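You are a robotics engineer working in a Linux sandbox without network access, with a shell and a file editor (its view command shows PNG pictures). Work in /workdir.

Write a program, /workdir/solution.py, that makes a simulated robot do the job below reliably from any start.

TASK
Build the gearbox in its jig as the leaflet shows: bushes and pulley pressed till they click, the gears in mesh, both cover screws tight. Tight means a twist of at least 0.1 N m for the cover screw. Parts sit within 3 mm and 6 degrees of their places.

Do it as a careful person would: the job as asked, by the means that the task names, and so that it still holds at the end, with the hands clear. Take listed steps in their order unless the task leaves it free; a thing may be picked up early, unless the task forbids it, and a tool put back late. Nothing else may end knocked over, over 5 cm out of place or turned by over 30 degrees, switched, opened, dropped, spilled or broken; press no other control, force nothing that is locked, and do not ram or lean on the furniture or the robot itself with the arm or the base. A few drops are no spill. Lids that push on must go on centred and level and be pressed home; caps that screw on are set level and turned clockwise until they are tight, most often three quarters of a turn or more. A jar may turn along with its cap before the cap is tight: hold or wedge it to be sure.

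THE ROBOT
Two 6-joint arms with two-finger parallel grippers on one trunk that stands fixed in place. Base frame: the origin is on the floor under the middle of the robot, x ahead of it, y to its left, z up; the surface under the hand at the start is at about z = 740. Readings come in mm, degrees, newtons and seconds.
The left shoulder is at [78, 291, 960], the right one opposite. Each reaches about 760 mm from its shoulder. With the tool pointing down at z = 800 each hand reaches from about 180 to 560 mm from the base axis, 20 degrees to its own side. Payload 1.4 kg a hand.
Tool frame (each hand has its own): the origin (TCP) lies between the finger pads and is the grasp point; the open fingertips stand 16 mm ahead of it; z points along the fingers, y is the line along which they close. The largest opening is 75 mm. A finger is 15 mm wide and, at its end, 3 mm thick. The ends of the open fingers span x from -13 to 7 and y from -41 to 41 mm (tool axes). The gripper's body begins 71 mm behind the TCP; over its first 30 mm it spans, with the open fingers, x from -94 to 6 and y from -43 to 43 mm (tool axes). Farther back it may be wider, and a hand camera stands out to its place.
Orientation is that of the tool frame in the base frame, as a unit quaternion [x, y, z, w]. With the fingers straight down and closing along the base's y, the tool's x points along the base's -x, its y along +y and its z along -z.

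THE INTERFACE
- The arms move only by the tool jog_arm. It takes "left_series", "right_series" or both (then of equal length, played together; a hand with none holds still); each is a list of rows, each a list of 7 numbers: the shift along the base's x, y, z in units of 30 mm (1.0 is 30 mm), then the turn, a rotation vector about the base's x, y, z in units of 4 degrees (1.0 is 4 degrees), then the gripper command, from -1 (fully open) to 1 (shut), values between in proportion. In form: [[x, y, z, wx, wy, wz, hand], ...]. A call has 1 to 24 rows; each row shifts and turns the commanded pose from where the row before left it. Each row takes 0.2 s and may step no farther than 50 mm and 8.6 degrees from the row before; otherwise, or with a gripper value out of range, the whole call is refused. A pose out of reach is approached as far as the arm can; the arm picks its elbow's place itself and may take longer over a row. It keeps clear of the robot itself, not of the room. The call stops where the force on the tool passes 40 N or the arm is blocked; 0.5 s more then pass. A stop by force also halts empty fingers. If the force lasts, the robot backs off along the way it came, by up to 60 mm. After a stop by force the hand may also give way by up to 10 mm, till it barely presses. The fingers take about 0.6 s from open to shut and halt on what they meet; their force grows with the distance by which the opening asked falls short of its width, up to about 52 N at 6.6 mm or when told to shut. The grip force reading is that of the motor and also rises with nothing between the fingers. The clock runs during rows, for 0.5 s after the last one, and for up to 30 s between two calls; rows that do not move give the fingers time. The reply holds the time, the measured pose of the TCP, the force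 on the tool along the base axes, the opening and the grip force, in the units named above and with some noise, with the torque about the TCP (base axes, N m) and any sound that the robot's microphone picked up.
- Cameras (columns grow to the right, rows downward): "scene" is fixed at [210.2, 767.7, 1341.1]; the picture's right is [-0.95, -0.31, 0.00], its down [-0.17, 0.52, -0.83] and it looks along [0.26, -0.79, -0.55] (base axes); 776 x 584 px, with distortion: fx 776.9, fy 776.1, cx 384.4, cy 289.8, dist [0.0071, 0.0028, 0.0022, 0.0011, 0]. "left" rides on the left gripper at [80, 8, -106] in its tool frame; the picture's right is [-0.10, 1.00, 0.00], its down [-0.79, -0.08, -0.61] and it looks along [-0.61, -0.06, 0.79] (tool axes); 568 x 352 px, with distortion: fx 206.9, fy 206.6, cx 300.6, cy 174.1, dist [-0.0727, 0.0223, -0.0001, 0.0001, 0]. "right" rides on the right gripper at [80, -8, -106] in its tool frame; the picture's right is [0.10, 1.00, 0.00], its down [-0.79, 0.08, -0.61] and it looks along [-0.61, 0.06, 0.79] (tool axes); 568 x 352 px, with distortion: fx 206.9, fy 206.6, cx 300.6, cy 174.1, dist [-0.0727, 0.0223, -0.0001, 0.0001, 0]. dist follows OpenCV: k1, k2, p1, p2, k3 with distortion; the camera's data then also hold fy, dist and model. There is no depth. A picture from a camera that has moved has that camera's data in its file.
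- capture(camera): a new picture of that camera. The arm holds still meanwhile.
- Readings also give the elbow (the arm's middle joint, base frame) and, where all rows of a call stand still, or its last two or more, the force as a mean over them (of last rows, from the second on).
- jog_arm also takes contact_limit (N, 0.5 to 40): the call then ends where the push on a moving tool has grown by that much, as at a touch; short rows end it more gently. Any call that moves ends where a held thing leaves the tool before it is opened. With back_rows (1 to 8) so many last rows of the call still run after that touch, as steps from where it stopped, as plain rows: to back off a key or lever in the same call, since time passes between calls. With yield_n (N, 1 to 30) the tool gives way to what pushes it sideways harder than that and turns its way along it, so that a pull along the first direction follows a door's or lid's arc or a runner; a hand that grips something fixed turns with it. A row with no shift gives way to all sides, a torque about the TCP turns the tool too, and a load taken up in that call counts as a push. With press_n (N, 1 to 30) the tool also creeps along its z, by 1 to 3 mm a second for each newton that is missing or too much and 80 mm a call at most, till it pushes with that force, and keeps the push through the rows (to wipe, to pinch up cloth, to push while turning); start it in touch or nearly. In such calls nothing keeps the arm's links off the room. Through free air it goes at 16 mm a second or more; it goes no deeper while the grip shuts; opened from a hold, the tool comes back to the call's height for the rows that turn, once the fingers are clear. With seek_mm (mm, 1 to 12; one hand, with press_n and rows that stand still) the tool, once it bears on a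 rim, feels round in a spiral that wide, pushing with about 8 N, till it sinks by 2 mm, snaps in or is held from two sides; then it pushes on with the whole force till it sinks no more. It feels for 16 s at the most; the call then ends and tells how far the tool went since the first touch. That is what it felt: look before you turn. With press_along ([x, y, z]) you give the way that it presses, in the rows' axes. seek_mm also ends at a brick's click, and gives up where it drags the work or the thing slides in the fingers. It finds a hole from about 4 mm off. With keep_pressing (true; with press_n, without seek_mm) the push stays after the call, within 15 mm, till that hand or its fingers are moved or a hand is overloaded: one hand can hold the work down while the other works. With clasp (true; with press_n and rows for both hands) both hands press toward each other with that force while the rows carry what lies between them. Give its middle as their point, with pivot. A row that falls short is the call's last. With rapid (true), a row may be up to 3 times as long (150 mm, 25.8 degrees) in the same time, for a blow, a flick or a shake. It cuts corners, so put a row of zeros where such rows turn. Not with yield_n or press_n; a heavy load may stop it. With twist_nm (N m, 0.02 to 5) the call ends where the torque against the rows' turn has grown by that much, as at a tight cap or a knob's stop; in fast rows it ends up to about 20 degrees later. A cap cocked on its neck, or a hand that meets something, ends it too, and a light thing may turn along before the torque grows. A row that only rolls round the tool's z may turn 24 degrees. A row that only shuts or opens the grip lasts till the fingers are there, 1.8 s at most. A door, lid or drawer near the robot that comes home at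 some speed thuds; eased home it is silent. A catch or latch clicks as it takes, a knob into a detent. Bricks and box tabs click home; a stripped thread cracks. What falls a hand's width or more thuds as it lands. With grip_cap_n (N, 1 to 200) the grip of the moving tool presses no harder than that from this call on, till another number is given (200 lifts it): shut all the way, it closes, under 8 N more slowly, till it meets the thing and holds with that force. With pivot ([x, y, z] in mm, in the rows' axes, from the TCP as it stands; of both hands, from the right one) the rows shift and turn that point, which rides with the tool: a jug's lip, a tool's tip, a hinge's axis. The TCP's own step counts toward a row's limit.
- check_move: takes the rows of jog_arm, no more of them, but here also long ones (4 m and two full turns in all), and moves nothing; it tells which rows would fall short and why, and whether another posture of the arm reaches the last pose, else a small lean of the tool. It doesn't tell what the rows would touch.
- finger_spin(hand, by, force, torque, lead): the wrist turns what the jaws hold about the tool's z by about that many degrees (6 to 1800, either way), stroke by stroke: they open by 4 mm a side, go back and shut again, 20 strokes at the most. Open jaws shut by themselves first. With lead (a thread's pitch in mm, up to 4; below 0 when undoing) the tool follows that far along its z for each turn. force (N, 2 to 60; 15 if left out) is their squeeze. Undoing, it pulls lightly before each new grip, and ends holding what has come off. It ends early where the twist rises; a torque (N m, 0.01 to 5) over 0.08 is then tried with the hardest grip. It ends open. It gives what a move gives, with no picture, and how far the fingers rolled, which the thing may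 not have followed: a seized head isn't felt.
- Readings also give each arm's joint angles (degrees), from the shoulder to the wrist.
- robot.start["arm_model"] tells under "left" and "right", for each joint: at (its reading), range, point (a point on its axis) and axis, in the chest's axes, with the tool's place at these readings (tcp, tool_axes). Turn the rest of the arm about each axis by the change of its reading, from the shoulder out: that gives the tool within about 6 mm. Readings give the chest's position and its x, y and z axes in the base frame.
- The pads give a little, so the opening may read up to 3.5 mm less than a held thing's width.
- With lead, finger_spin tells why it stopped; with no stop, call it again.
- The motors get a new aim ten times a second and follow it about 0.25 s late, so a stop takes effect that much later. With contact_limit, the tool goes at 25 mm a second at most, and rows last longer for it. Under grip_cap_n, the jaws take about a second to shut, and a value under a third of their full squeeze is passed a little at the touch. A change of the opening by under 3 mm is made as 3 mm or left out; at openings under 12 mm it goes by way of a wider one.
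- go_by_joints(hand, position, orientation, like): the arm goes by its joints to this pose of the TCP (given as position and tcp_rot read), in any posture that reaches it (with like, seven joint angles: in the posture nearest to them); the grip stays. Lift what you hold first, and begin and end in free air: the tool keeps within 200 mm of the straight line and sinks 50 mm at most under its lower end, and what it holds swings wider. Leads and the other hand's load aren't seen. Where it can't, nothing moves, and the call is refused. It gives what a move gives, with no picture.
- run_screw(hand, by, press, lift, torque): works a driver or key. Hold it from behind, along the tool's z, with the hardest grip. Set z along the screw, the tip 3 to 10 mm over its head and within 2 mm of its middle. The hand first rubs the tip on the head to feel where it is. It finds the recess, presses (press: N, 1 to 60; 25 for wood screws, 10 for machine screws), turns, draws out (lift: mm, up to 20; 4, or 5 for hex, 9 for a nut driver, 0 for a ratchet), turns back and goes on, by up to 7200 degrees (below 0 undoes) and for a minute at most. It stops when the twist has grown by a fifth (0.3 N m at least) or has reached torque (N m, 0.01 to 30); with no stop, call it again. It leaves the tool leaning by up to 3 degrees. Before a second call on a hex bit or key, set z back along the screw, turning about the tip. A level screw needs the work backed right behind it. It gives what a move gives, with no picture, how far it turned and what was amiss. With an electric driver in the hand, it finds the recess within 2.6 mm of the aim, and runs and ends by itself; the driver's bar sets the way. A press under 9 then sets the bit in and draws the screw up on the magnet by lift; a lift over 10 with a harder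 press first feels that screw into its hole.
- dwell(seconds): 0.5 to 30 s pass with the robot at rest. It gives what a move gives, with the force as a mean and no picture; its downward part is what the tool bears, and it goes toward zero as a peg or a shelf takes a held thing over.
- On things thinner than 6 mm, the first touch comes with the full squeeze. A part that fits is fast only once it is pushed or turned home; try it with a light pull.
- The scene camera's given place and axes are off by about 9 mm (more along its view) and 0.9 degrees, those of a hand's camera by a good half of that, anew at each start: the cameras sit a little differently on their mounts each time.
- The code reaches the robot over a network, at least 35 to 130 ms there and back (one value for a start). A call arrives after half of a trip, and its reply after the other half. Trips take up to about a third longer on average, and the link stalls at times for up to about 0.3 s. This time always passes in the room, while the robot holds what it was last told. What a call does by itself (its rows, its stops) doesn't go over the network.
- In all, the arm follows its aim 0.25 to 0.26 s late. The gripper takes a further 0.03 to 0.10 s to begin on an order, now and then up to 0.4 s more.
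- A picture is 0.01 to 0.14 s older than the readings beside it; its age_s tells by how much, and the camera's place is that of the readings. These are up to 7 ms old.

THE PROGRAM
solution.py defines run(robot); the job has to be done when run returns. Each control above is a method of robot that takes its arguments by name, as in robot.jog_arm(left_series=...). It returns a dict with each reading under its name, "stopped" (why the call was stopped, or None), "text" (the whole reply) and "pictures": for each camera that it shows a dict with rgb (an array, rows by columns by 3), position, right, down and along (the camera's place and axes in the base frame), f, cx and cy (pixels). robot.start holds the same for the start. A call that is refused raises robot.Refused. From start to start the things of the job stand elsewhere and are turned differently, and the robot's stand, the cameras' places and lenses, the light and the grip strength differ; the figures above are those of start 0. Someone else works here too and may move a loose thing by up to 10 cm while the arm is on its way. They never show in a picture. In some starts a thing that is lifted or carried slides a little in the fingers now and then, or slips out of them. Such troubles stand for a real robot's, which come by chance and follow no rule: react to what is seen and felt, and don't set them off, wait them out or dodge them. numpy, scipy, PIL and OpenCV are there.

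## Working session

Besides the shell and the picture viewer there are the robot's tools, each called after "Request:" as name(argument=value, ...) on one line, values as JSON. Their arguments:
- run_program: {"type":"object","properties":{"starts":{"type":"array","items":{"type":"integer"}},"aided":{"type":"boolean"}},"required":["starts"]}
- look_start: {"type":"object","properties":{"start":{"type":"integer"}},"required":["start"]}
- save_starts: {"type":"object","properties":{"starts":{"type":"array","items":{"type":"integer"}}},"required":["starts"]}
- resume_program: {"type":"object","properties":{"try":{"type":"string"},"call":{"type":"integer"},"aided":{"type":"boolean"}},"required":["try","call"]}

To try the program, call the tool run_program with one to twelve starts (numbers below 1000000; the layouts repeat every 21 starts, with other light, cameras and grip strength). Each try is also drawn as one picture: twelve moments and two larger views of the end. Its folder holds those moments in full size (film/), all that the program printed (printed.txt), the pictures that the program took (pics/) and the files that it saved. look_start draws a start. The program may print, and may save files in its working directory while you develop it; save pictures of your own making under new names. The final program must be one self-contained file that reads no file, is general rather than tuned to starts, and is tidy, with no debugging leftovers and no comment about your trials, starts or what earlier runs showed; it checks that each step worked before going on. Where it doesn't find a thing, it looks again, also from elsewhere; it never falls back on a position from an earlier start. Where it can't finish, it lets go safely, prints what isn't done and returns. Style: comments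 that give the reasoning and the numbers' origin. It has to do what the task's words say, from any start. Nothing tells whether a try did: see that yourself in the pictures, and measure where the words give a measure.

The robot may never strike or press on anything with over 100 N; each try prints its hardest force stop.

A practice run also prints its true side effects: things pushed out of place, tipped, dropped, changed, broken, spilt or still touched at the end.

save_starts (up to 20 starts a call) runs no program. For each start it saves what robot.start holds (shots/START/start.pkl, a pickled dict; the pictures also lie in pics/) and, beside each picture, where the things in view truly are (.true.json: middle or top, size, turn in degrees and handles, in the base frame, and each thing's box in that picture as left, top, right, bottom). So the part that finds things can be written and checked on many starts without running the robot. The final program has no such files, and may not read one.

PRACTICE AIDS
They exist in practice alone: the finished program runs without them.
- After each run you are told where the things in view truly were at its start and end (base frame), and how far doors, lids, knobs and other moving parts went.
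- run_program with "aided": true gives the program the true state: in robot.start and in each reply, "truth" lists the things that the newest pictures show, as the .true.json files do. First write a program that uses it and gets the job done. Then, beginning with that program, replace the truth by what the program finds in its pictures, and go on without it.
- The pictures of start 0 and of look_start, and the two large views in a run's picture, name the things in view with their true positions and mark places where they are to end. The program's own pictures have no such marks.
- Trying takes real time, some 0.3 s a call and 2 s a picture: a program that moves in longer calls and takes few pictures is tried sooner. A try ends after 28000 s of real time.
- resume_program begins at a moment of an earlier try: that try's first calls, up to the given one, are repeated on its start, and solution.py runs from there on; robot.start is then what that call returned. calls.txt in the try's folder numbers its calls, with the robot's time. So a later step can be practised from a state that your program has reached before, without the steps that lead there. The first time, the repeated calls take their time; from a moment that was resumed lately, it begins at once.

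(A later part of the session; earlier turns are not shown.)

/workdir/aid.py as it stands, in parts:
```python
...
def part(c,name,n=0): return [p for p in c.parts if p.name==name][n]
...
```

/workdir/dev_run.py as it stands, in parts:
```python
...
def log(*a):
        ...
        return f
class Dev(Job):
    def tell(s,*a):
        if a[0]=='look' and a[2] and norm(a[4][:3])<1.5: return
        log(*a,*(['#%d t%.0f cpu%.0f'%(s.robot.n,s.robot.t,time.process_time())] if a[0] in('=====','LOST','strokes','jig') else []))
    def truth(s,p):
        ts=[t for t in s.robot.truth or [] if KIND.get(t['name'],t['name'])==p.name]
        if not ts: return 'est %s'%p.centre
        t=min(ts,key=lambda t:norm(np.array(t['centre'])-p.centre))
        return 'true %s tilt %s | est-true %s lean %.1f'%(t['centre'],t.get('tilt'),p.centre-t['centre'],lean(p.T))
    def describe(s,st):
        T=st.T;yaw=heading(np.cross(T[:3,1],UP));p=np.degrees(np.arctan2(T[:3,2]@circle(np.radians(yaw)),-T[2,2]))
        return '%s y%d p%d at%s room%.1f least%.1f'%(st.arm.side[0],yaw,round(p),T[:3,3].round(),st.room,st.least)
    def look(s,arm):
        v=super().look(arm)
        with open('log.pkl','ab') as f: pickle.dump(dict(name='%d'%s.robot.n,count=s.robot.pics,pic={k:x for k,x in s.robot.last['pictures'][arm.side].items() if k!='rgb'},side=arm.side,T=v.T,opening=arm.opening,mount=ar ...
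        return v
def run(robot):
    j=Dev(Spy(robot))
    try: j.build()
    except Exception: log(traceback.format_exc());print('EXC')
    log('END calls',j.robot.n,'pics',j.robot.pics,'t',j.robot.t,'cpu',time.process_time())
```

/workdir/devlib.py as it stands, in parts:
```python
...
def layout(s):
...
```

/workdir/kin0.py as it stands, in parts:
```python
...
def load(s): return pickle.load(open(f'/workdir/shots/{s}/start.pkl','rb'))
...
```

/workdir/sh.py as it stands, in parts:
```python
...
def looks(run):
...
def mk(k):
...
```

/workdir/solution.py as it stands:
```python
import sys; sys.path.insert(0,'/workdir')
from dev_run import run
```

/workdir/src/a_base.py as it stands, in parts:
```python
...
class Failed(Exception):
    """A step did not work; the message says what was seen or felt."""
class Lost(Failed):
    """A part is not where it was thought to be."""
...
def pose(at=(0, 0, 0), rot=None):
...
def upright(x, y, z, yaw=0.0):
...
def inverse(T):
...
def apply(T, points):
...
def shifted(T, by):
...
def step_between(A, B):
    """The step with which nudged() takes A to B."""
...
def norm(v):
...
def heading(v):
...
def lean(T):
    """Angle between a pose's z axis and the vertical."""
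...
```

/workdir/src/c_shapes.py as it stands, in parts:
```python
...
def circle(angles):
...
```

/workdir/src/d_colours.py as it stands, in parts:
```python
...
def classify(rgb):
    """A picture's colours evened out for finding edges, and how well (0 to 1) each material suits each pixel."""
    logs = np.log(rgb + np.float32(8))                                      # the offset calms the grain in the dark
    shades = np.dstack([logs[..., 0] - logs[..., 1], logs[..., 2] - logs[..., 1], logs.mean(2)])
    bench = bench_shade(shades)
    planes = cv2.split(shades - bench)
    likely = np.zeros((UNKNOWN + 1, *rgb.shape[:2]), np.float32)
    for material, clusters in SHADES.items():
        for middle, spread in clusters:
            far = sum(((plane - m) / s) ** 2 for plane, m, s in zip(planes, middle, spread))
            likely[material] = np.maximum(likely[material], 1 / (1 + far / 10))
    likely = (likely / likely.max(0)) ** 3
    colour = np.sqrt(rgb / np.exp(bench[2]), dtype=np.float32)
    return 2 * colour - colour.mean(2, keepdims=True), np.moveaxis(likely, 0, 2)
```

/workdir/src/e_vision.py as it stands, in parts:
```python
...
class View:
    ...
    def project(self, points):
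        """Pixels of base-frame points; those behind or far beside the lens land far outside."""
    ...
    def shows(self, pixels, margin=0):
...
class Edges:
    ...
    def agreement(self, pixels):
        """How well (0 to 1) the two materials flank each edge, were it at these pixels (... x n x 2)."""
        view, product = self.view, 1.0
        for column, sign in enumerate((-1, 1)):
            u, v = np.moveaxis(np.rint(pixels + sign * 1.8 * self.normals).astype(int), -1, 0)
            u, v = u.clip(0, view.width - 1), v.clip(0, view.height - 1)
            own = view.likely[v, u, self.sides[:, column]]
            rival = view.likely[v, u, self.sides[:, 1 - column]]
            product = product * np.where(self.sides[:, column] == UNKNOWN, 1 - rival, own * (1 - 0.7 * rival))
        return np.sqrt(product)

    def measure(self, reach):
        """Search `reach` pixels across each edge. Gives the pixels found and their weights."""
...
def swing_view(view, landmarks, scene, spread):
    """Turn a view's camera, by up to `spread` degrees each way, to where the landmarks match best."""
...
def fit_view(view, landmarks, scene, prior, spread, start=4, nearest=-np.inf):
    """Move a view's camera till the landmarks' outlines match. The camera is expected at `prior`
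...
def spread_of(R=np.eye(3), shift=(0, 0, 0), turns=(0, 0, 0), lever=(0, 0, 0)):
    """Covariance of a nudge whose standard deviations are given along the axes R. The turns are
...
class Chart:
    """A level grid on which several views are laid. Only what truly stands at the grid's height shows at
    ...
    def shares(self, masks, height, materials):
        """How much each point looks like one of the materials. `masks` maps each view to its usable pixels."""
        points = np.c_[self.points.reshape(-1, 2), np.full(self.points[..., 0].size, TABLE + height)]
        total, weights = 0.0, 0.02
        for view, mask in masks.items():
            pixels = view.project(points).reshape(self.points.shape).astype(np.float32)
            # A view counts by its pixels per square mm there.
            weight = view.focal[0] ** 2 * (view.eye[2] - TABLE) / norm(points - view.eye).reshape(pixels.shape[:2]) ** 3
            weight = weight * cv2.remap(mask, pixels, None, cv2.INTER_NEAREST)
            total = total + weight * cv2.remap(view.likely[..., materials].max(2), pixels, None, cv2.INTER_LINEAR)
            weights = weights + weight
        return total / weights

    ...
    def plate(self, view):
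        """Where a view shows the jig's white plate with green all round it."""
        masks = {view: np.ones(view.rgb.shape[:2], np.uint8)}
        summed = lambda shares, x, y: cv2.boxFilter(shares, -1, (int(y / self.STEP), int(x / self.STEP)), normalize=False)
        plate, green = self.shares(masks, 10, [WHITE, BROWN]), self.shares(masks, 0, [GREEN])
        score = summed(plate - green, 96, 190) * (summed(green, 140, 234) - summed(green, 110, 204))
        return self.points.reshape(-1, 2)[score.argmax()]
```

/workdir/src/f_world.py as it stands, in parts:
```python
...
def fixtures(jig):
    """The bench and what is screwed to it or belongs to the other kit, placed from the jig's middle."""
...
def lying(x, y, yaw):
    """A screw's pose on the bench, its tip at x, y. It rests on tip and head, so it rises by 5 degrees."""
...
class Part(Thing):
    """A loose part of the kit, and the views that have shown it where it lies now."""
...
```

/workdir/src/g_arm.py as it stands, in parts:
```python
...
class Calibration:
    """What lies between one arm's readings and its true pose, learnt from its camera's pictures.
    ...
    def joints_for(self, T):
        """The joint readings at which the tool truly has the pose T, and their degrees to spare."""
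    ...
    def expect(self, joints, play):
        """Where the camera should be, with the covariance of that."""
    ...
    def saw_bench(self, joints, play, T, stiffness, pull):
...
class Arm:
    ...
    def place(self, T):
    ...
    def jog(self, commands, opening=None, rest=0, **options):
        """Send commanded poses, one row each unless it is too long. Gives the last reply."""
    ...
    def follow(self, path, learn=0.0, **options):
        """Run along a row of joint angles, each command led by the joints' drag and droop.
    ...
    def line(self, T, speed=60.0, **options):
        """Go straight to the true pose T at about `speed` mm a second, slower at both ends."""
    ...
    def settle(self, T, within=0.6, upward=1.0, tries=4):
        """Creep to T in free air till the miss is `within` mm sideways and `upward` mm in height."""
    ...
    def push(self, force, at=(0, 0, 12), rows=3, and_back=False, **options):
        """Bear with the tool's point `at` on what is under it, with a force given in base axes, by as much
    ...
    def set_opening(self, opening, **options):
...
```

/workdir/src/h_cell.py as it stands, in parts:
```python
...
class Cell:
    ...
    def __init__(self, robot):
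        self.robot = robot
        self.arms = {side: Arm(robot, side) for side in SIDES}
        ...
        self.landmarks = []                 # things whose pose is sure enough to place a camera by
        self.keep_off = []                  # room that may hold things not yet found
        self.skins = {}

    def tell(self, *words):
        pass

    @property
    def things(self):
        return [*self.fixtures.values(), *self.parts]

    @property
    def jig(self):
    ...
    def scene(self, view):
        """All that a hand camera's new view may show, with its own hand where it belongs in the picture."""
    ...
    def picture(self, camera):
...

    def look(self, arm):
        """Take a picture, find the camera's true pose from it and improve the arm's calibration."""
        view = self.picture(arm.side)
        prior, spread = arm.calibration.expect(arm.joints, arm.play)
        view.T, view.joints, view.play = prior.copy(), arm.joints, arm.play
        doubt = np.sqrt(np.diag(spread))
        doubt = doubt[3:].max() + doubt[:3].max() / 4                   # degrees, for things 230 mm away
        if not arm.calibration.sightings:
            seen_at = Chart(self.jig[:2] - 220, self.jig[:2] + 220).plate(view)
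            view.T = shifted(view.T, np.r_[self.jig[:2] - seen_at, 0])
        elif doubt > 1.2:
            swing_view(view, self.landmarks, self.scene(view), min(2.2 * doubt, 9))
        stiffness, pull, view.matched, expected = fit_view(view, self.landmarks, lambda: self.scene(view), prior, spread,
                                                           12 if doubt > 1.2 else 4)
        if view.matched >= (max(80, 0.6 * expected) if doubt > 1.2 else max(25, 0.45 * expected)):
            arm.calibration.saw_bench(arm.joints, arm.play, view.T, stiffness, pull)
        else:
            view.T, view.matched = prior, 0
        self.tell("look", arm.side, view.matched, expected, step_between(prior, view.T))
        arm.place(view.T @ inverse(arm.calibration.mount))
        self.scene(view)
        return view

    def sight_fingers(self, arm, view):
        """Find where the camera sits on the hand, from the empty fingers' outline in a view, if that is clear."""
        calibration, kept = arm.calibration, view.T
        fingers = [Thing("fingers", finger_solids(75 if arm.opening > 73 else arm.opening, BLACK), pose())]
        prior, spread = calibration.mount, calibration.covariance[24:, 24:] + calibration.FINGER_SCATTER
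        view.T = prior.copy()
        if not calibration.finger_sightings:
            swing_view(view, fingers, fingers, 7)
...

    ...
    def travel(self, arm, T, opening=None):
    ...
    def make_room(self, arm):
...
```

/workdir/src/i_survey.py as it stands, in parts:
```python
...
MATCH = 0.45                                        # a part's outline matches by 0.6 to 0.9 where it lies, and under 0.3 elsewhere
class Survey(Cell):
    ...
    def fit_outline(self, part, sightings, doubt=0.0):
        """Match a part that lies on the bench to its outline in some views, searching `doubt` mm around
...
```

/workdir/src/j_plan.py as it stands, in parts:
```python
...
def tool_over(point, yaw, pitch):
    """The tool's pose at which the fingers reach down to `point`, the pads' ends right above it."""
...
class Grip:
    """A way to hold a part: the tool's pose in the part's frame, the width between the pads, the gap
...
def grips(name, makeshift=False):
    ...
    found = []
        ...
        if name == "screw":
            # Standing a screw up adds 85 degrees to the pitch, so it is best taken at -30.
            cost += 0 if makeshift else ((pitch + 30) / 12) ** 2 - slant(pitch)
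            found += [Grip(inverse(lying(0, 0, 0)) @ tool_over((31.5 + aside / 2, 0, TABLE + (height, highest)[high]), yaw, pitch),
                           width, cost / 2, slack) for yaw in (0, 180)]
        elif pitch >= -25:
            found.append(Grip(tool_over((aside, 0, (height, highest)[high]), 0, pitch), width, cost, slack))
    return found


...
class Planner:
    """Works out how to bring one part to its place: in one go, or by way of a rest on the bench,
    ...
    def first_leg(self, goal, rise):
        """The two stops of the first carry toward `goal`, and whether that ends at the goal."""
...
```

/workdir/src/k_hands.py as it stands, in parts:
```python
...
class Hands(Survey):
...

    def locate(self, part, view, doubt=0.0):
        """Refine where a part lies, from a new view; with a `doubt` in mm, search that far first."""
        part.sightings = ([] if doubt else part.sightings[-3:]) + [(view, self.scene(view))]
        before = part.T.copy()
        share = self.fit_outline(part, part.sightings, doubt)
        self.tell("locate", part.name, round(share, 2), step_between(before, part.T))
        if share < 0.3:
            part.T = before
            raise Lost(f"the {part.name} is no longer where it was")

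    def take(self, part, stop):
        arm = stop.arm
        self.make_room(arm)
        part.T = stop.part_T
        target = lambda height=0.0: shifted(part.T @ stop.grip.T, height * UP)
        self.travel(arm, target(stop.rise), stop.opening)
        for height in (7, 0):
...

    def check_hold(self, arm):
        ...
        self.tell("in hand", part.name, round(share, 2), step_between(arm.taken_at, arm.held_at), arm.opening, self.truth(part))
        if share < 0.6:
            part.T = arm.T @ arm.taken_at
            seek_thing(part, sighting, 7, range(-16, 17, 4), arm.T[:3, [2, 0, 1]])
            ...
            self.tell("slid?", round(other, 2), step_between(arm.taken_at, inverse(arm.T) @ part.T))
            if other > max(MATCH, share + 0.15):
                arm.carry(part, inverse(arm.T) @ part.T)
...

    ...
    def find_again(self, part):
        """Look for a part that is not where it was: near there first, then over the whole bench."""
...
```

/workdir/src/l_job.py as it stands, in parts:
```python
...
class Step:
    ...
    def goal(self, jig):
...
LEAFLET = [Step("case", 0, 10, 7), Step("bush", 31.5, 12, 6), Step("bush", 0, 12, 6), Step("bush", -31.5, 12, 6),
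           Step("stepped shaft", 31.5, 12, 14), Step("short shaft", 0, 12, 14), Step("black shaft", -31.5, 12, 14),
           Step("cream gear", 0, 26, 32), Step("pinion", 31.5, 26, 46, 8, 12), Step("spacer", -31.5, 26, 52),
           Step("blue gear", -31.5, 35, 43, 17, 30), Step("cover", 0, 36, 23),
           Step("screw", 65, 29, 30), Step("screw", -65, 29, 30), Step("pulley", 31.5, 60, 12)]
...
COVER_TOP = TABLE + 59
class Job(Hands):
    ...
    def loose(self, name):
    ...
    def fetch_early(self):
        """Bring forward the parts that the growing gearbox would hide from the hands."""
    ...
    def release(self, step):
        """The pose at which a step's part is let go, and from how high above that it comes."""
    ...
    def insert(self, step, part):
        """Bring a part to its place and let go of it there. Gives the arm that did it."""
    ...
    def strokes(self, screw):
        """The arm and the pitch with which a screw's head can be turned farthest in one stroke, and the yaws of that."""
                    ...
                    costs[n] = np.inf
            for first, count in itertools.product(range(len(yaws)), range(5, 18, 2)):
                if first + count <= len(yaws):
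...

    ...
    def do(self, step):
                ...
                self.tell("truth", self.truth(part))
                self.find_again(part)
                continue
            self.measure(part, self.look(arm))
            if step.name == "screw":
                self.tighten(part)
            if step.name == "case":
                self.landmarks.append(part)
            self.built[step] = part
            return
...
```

View /workdir/v/a.png

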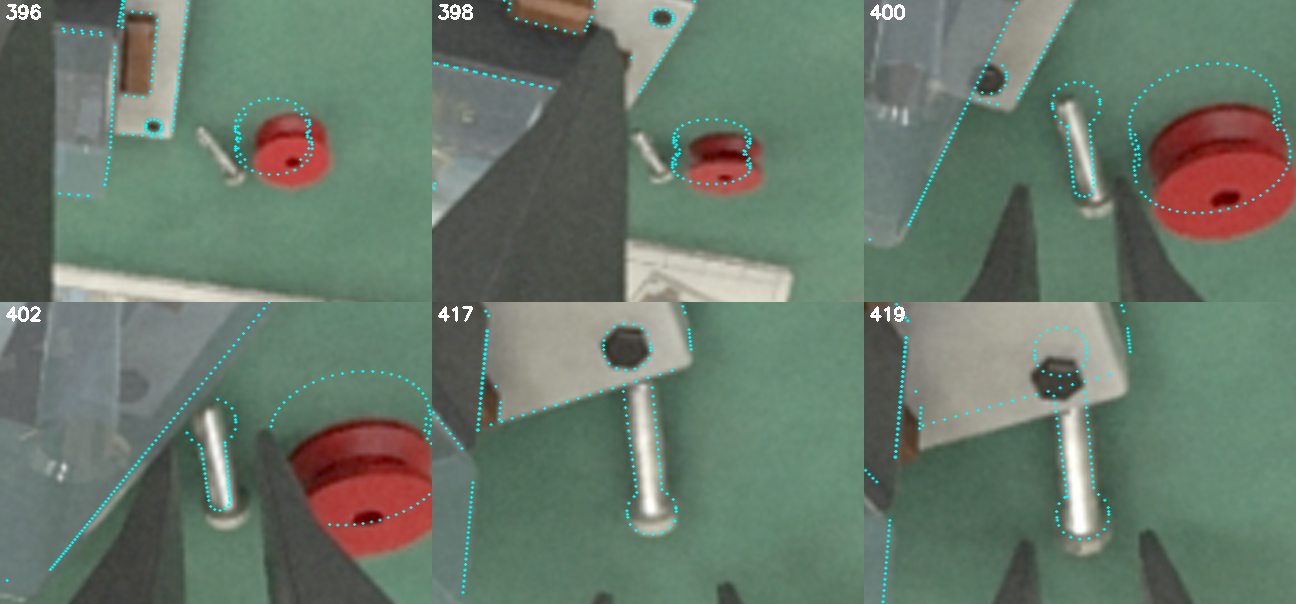

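```bash
cd /workdir; python - <<'E'
from sh import *
np.set_printoptions(precision=2,suppress=True)
K=looks('027');last={}
for k in K[:100]:
    for t in k['truth']:
        if t['name'] in('cover screw','red pulley') and t['centre'][1]>60:
            c=tuple(t['centre'])
            if last.get(t['name'])!=c: print(k['n'],t['name'],c,t['yaw'],k['held'])
            last[t['name']]=c
for n in (417,419,422):
    k=min(K,key=lambda k:abs(k['n']-n));v=mk(k);fx=fixtures(k['jig'][:2]);parts=[Part(n,T) for n,T in k['parts']]
    lm=[fx['jig'],parts[3]];P=v.T.copy();sc=list(fx.values())+parts+v.hands
    swing_view(v,lm,sc,3)
    print(n,k['pic']['age_s'],fit_view(v,lm,lambda:sc,P,spread_of(shift=(3,3,3),turns=(.3,.3,.3)),12)[2:],step_between(P,v.T),P[:3,3])
E
sed -n 415,422p runs/027_start0/calls.txt
```

```text
3 cover screw (457.0, 132.0, 744.0) 156.0 None
3 red pulley (584.0, 177.0, 747.0) 82.0 None
54 cover screw (562.0, 159.0, 745.0) 123.0 None
54 red pulley (588.0, 181.0, 747.0) 80.0 None
56 cover screw (600.0, 156.0, 744.0) -50.0 None
56 red pulley (591.0, 187.0, 747.0) 83.0 None
417 0.042 (155, 179) [-0.09 -0.02  0.22  0.06  0.02 -0.03] [497.78 121.91 837.76]
419 0.025 (191, 221) [-2.04  1.16 -1.13  0.03  0.43  0.03] [500.14 119.64 822.89]
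422 0.048 (202, 239) [ 0.    0.09  0.56  0.    0.25 -0.03] [495.78 119.52 817.96]
415 632.6 s capture
416 640.9 s jog_arm
417 640.9 s capture
418 642.6 s jog_arm
419 642.7 s capture
420 644.2 s jog_arm
421 646.3 s jog_arm
422 646.4 s capture
```

```bash
cd /workdir; ls -l --time-style=full-iso runs/00[1-7]*/{solution.py,log.*} 2>/dev/null| awk '{print $7,$9}' | cut -c1-8,19-
```

```text
10:02:16 runs/004_start0/solution.py
10:03:10 runs/005_start0/log.pkl
10:02:47 runs/005_start0/solution.py
10:07:31 runs/006_start0/log.pkl
10:05:34 runs/006_start0/solution.py
10:22:18 runs/007_start0/log.pkl
10:19:58 runs/007_start0/solution.py
10:22:00 runs/007_start1/log.pkl
10:19:58 runs/007_start1/solution.py
10:22:24 runs/007_start19/log.pkl
10:19:57 runs/007_start19/solution.py
10:22:07 runs/007_start5/log.pkl
10:19:58 runs/007_start5/solution.py
```

```bash
cd /workdir; free -m | head -2; python - <<'E'
def sub(f,a,b,n=1):
    s=open(f).read(); assert a in s,(f,a); open(f,'w').write(s.replace(a,b,n))
sub('src/d_colours.py','how well (0 to 1) each material','how well (0 to 255) each material')
sub('src/d_colours.py','''    likely = (likely / likely.max(0)) ** 3
''','''    likely = (255.5 * (likely / likely.max(0)) ** 3).astype(np.uint8)
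''')
sub('src/e_vision.py','''            own = view.likely[v, u, self.sides[:, column]]
            rival = view.likely[v, u, self.sides[:, 1 - column]]
''','''            own, rival = (view.likely[v, u, self.sides[:, side]] / 255 for side in (column, 1 - column))
''')
sub('src/e_vision.py','cv2.remap(view.likely[..., materials].max(2), pixels, None, cv2.INTER_LINEAR)','cv2.remap(view.likely[..., materials].max(2), pixels, None, cv2.INTER_LINEAR) / 255')
sub('src/e_vision.py','''        masks = {view: np.ones(view.rgb.shape[:2], np.uint8)}''','''        masks = {view: np.ones((view.height, view.width), np.uint8)}''')

s=open('src/h_cell.py').read()
a=s.index('    def look(');b=s.index('    def sight_fingers')
s=s[:a]+'''    def look(self, arm):
        """Take a picture, find the camera's true pose from it and improve the arm's calibration."""
        view = self.picture(arm.side)
        prior, spread = arm.calibration.expect(arm.joints, arm.play)
        view.joints, view.play, view.matched = arm.joints, arm.play, 0
        doubt = np.sqrt(np.diag(spread))
        doubt = doubt[3:].max() + doubt[:3].max() / 4                   # degrees, for things 230 mm away
        # Where the landmarks are not close to where they should be, they are sought more widely.
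        for wide in (True,) if doubt > 1.2 else (False, True):
            view.T = prior.copy()
            if not arm.calibration.sightings:
                seen_at = Chart(self.jig[:2] - 220, self.jig[:2] + 220).plate(view)
                view.T = shifted(view.T, np.r_[self.jig[:2] - seen_at, 0])
            elif wide:
                swing_view(view, self.landmarks, self.scene(view), np.clip(2.2 * doubt, 2.8, 9))
            stiffness, pull, matched, expected = fit_view(view, self.landmarks, lambda: self.scene(view), prior,
                                                          spread + 8 * wide * Calibration.SCATTER, 12 if wide else 4)
            if matched >= max(80 if wide else 25, 0.62 * expected):
                view.matched = matched
                arm.calibration.saw_bench(arm.joints, arm.play, view.T, stiffness, pull)
                break
            view.T = prior
            if expected < 80:
                break
        self.tell("look", arm.side, view.matched, expected, step_between(prior, view.T), wide, matched)
        arm.place(view.T @ inverse(arm.calibration.mount))
        self.scene(view)
        return view

'''+s[b:]
open('src/h_cell.py','w').write(s)

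sub('src/j_plan.py','''                           width, cost / 2, slack) for yaw in (0, 180)]
''','''                           width, cost / 2, slack) for yaw in (0, 180)]
            if makeshift and not aside and not high:
                found += [Grip(inverse(lying(0, 0, 0)) @ tool_over((16.7, 0, TABLE + 0.8), yaw, pitch), 33.4, cost / 2 + 2, slack)
                          for yaw in (90, 270)]
''')
sub('src/j_plan.py','''            # Standing a screw up adds 85 degrees to the pitch, so it is best taken at -30.
''','''            # Standing a screw up adds 85 degrees to the pitch, so it is best taken at -30. One that lies
            # across the arm's reach can be fetched by its two ends.
''')

s=open('src/k_hands.py').read()
a=s.index('    def locate(');b=s.index('    def take(')
s=s[:a]+'''    def locate(self, part, view, doubt=0.0):
        """Refine where a part lies, from a new view; with a `doubt` in mm, search that far first."""
        part.sightings = ([] if doubt else part.sightings[-3:]) + [(view, self.scene(view))]
        before = part.T
        share, seen = self.fit_outline(part, part.sightings, doubt), part.T
        self.tell("locate", part.name, round(share, 2), step_between(before, part.T))
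        if part.name == "screw" and doubt:
            # From afar its head is easily taken for its tip.
            part.T = lying(*apply(seen, (0, 0, 33.3))[:2], heading(seen[:, 2]) + 180)
            if self.fit_outline(part, part.sightings, doubt) > max(share, MATCH):
                raise Failed("the screw lies the other way round")
        part.T = seen if share > MATCH else before
        if share <= MATCH:
            raise Lost(f"the {part.name} is no longer where it was")

'''+s[b:]
s=s.replace('''        if share < 0.6:
''','''        if share < 0.6 and part.name != "screw":
''').replace("max(MATCH, share + 0.15)","max(0.55, share + 0.15)")
s=s.replace('''        self.keep_off = []
        self.tell("found again"''','''        self.keep_off = []
        # On its way there it may have pushed others aside.
        for other in self.parts[:-1]:
            seen = [(view, self.things + view.hands) for view in views if view.shows(view.project(other.centre), 20).all()]
            if seen and other.at[2] < TABLE + 3 and norm(other.at - near) < 200:
                before = other.T
                if self.fit_outline(other, seen) < MATCH and self.fit_outline(other, seen, 16) < MATCH:
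                    other.T = before
                self.tell("  neighbour", other.name, step_between(before, other.T))
        self.tell("found again"''')
open('src/k_hands.py','w').write(s)

s=open('src/l_job.py').read()
s=s.replace("range(5, 18, 2)):","range(5, 24, 2)):")
s=s.replace('''                self.find_again(part)
                continue
''','''                self.find_again(part)
                continue
            except Failed as trouble:
                self.tell("FAILED", trouble)
                if any(arm.held for arm in self.arms.values()):
                    raise
                continue
''')
open('src/l_job.py','w').write(s)

s=open('dev_run.py').read()
s=s.replace("if a[0]=='look' and a[2] and norm(a[4][:3])<1.5: return","if a[0]=='look' and (a[2] and norm(a[4][:3])<1.5 or a[3]<25): return\n        if a[0] in('candidate','fingers'): return")
s=s.replace("return 'true %s tilt %s | est-true %s lean %.1f'%(t['centre'],t.get('tilt'),p.centre-t['centre'],lean(p.T))",
"return 'true %s tilt %s yaw %s | err %s lean %.1f'%(np.array(t['centre']),t.get('tilt'),t.get('yaw'),p.centre-s.off-t['centre'],lean(p.T))")
s=s.replace("key=lambda t:norm(np.array(t['centre'])-p.centre))","key=lambda t:norm(np.array(t['centre'])+s.off-p.centre))")
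s=s.replace("class Dev(Job):\n","""JIG={0:(540,40),12:(540,40),15:(540,40),1:(590,-10),2:(590,-10),20:(590,-10),3:(540,90),4:(490,90),5:(490,-10),6:(490,40),19:(490,40),7:(590,-60),16:(590,-60),18:(590,-60),8:(490,-60),17:(490,-60),9:(540,-10),11:(540,-10),10:(590,-110),13:(540,-60),14:(540,-110)}
class Dev(Job):
    @property
    def off(s): return s.jig-[*JIG[int(os.getcwd().split('start')[-1])%21],740]
    def tighten(self, screw):
        arm, pitch, yaws = self.strokes(screw)
        at = lambda height, yaw: tool_over(np.r_[screw.at[:2], COVER_TOP + height], yaw, pitch)
        along = lambda height, yaws: [arm.calibration.joints_for(at(height, yaw))[0] for yaw in yaws]
        self.make_room(arm)
        self.travel(arm, at(20, yaws[0]), 18)
        seat, proud = screw.T, 6.2
        free=[.1,.1,.1,'static',.02,.03,.04,.06];tight=['static',.08,.06,.04,.03,.02,'static',.1]
        for stroke in range(45):
            screw.T = shifted(seat, max(proud,0) * UP)
            if stroke % 4 == 0 or proud < 1: self.measure(screw, self.look(arm))
            test=free.pop(0) if free else tight.pop(0) if proud<-.2 else .1
            height = max(proud - 1, 0.3)
            arm.line(at(height + 2, yaws[0]), 20, learn=0.3)
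            arm.settle(at(height + 1.5, yaws[0]), 1, 1.5, 2)
            arm.line(at(height, yaws[0]), 8)
            if proud < 2: arm.push(-1.5 * UP, rows=2)
            miss = step_between(at(height, yaws[0]), arm.T)[:3]
            arm.jog([], 0, rest=5)
            start, opening, t0 = arm.T, arm.opening, arm.torque[2]
            if test=='static':
                c0=arm.command;r0=arm.read;out=[];P=screw.at-arm.at+c0[:3,3]
                for a in (.5,1,1.5,2,2.5,3,4,5,7,10):
                    arm.jog([upright(*P,-a)@pose(-P)@c0]);out.append('%.1f:%.2f/%.2f'%(a,a+step_between(r0,arm.read)[5],arm.torque[2]))
                log('static',*out)
            else: reply = arm.follow(along(height - (1 if stroke < 3 else 0.3), yaws), twist_nm=test)
            done = -step_between(start, arm.T)[5]
            proud = proud - done / 360
            self.tell("stroke", stroke, test, miss, opening, arm.opening, "done %.1f proud %.1f tz %.2f %.2f lag %.2f grip %s" % (done, proud,t0,arm.torque[2],step_between(arm.command,arm.read)[5],arm.reply[arm.side+'_grasp_force']), arm.force)
            arm.set_opening(18)
            arm.line(shifted(arm.T, 3 * UP), 20)
            if not tight or "crack" in arm.heard: break
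            arm.follow(along(height + 3.5, np.linspace(yaws[0] - done, yaws[0], int(abs(done) / 7.5) + 2)), learn=0.2)
        screw.T = seat
        arm.line(shifted(arm.T, 20 * UP))
        self.measure(screw, self.look(arm))
""")
s=s.replace("'cpu',time.process_time())","'cpu',time.process_time(),'MB',__import__('resource').getrusage(0).ru_maxrss//1024)")
open('dev_run.py','w').write(s)
E
cat > pl3.py <<'E'
"""planner feasibility over layouts with true part places"""
import sys,time;sys.path.insert(0,'/workdir/src')
from dev_run import *
from devlib import layout
from kin0 import load
class R:
    def __init__(s,n): s.start=load(n);s.truth=None
def cell(n):
    c=Dev(R(n));jig,c.parts=layout(n);c.fixtures=fixtures(jig);return c
def pit(T):
    yaw=heading(np.cross(T[:3,1],UP));return round(np.degrees(np.arctan2(T[:3,2]@circle(np.radians(yaw)),-T[2,2])))
if __name__=='__main__':
  for n in map(int,sys.argv[1:]):
    c=cell(n);out=[];t=time.process_time()
    def carry(p,a,b): out.append('EARLY %s %s%d'%(p.name,a.arm.side[0],pit(a.T)));p.T=b.part_T
    c.carry=carry;c.set_down=lambda b:0;c.tell=lambda *a:out.append('noearly %s'%a[1]) if a[0]=='early' and not a[3] else 0
    c.fetch_early()
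    for st in LEAFLET:
        ps=c.loose(st.name)
        if not ps: out.append(st.name+' MISSING');continue
        p=min(ps,key=lambda p:norm(p.at-st.goal(c.jig)[:3,3]));o=st.name[:3];t1=time.process_time()
        try:
            for k in range(3):
                a,b,fin=Planner(c,p).first_leg(*c.release(st))
                o+=' %s%d%s:%.0f'%(a.arm.side[0].upper(),pit(a.T),'L'*(a.grip.width==33.4),a.cost+b.cost+a.grip.cost)
                if fin: break
                p.T=b.part_T
        except Failed: o+=' NONE@%d,%d'%tuple(p.at[:2])
        t1=time.process_time()-t1;p.T=st.goal(c.jig);c.built[st]=p
        if st.name=='screw':
            try: a,pt,y=c.strokes(p);o+=' [%s%d/%d]'%(a.side[0],pt,y[0]-y[-1])
            except Failed: o+=' NOSTROKE'
        out.append(o+('(%ds)'%t1 if t1>8 else ''))
    print(n,c.jig[:2],'|'.join(out),'%.0fs'%(time.process_time()-t),flush=True)
E
export OMP_NUM_THREADS=1 OPENBLAS_NUM_THREADS=1; (timeout 550 python pl3.py 0 2 4 7 10 > /tmp/p1 2>&1 &) ; timeout 550 python pl3.py 1 3 5 20 14 > /tmp/p2 2>&1; sleep 5; cat /tmp/p1 /tmp/p2
```

```text
               total        used        free      shared  buff/cache   available
Mem:            3984         336        3629          13         241        3648
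0 [540.  40.] EARLY screw l45|cas R45:3|bus R35:3|bus L25:2|bus L25:2|ste L30:2|sho L35:2|bla R30:2|cre L30:2|pin L40:3|spa L30:3|blu R30:2|cov L35:3|scr L25:2 R-25:3 [l25/135]|scr L-30:2 [r30/105]|pul L30:2 19s
2 [590. -10.] noearly bush|noearly bush|noearly bush|cas L35:4|bus L40:3|bus NONE@709,-114|bus R40:2|ste R40:2|sho R40:2|bla R35:2|cre R40:2|pin L40:2|spa R35:3|blu R35:2|cov L60:7|scr R30:2 L-30:3 [l35/90]|scr R-25:4 [r35/90]|pul L45:3 34s
4 [490.  90.] cas L10:2|bus L35:2|bus L20:2|bus L15:2|ste L25:1|sho L25:2|bla L30:1|cre L20:2|pin L25:2|spa L25:2|blu L20:2|cov L25:2|scr R25:3 L-30:2 [l25/165]|scr R-15:4 [l25/150]|pul L15:2 14s
7 [590. -60.] EARLY pinion r50|cas R30:4|bus R35:2|bus R45:3|bus R35:2|ste R35:2|sho R35:2|bla R30:1|cre R35:2|pin R35:3|spa R35:3|blu R35:2|cov L60:7|scr L35:3 R-30:2 [l40/75]|scr R-15:4 [r35/105]|pul L50:3 14s
10 [ 590. -110.] cas R30:4|bus L50:5|bus R30:2|bus R30:2|ste R30:2|sho R30:2|bla R30:1|cre R30:2|pin R45:3|spa R30:3|blu R40:2|cov L50:2 R55:5|scr R25:2 L-30:2 [r40/90]|scr R0:3 R-30:3 [r30/120]|pul R35:2 19s
1 [590. -10.] noearly screw|noearly screw|cas L35:4|bus L35:2|bus R35:2|bus R35:3|ste R40:2|sho R40:2|bla R35:2|cre R40:3|pin R50:4|spa R40:3|blu R40:3|cov R50:14|scr NONE@515,5 [l35/90](34s)|scr R-15:4 [r35/90]|pul L40:3 91s
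3 [540.  90.] cas L20:3|bus L35:2|bus L40:3|bus L35:2|ste L25:1|sho L30:2|bla L35:2|cre L25:2|pin L25:2|spa L45:3|blu L25:2|cov L30:2|scr L-25:2 [l25/150]|scr R-5L:7 R-30:2 [l30/105](27s)|pul L30:2 33s
5 [490. -10.] cas R30:2|bus L25:2|bus R25:2|bus L25:2|ste L35:2|sho R25:2|bla R20:1|cre R25:2|pin R25:2|spa R25:2|blu L35:2|cov L30:2|scr L45:3 R-25:3 [l25/150](8s)|scr R-25:2 [r25/165]|pul R25:3 16s
20 [590. -10.] noearly bush|noearly bush|noearly bush|cas R35:4|bus NONE@704,-142|bus L40:3|bus R50:4|ste R40:2|sho R40:2|bla R35:2|cre R40:3|pin L35:3|spa R35:3|blu R45:4|cov L60:6|scr L40:3 R-25:2 [l35/90]|scr R40:4 L-25:3 [r35/90]|pul R40:3 48s
14 [ 540. -110.] cas R25:2|bus R25:2|bus R20:2|bus R5:7|ste R25:1|sho R25:1|bla R20:1|cre R25:2|pin R25:2|spa R20:3|blu R30:2|cov L60:4|scr R25:7 L-30:2 [r30/120](22s)|scr L-25:4 [r25/150]|pul L40:3 31s
```

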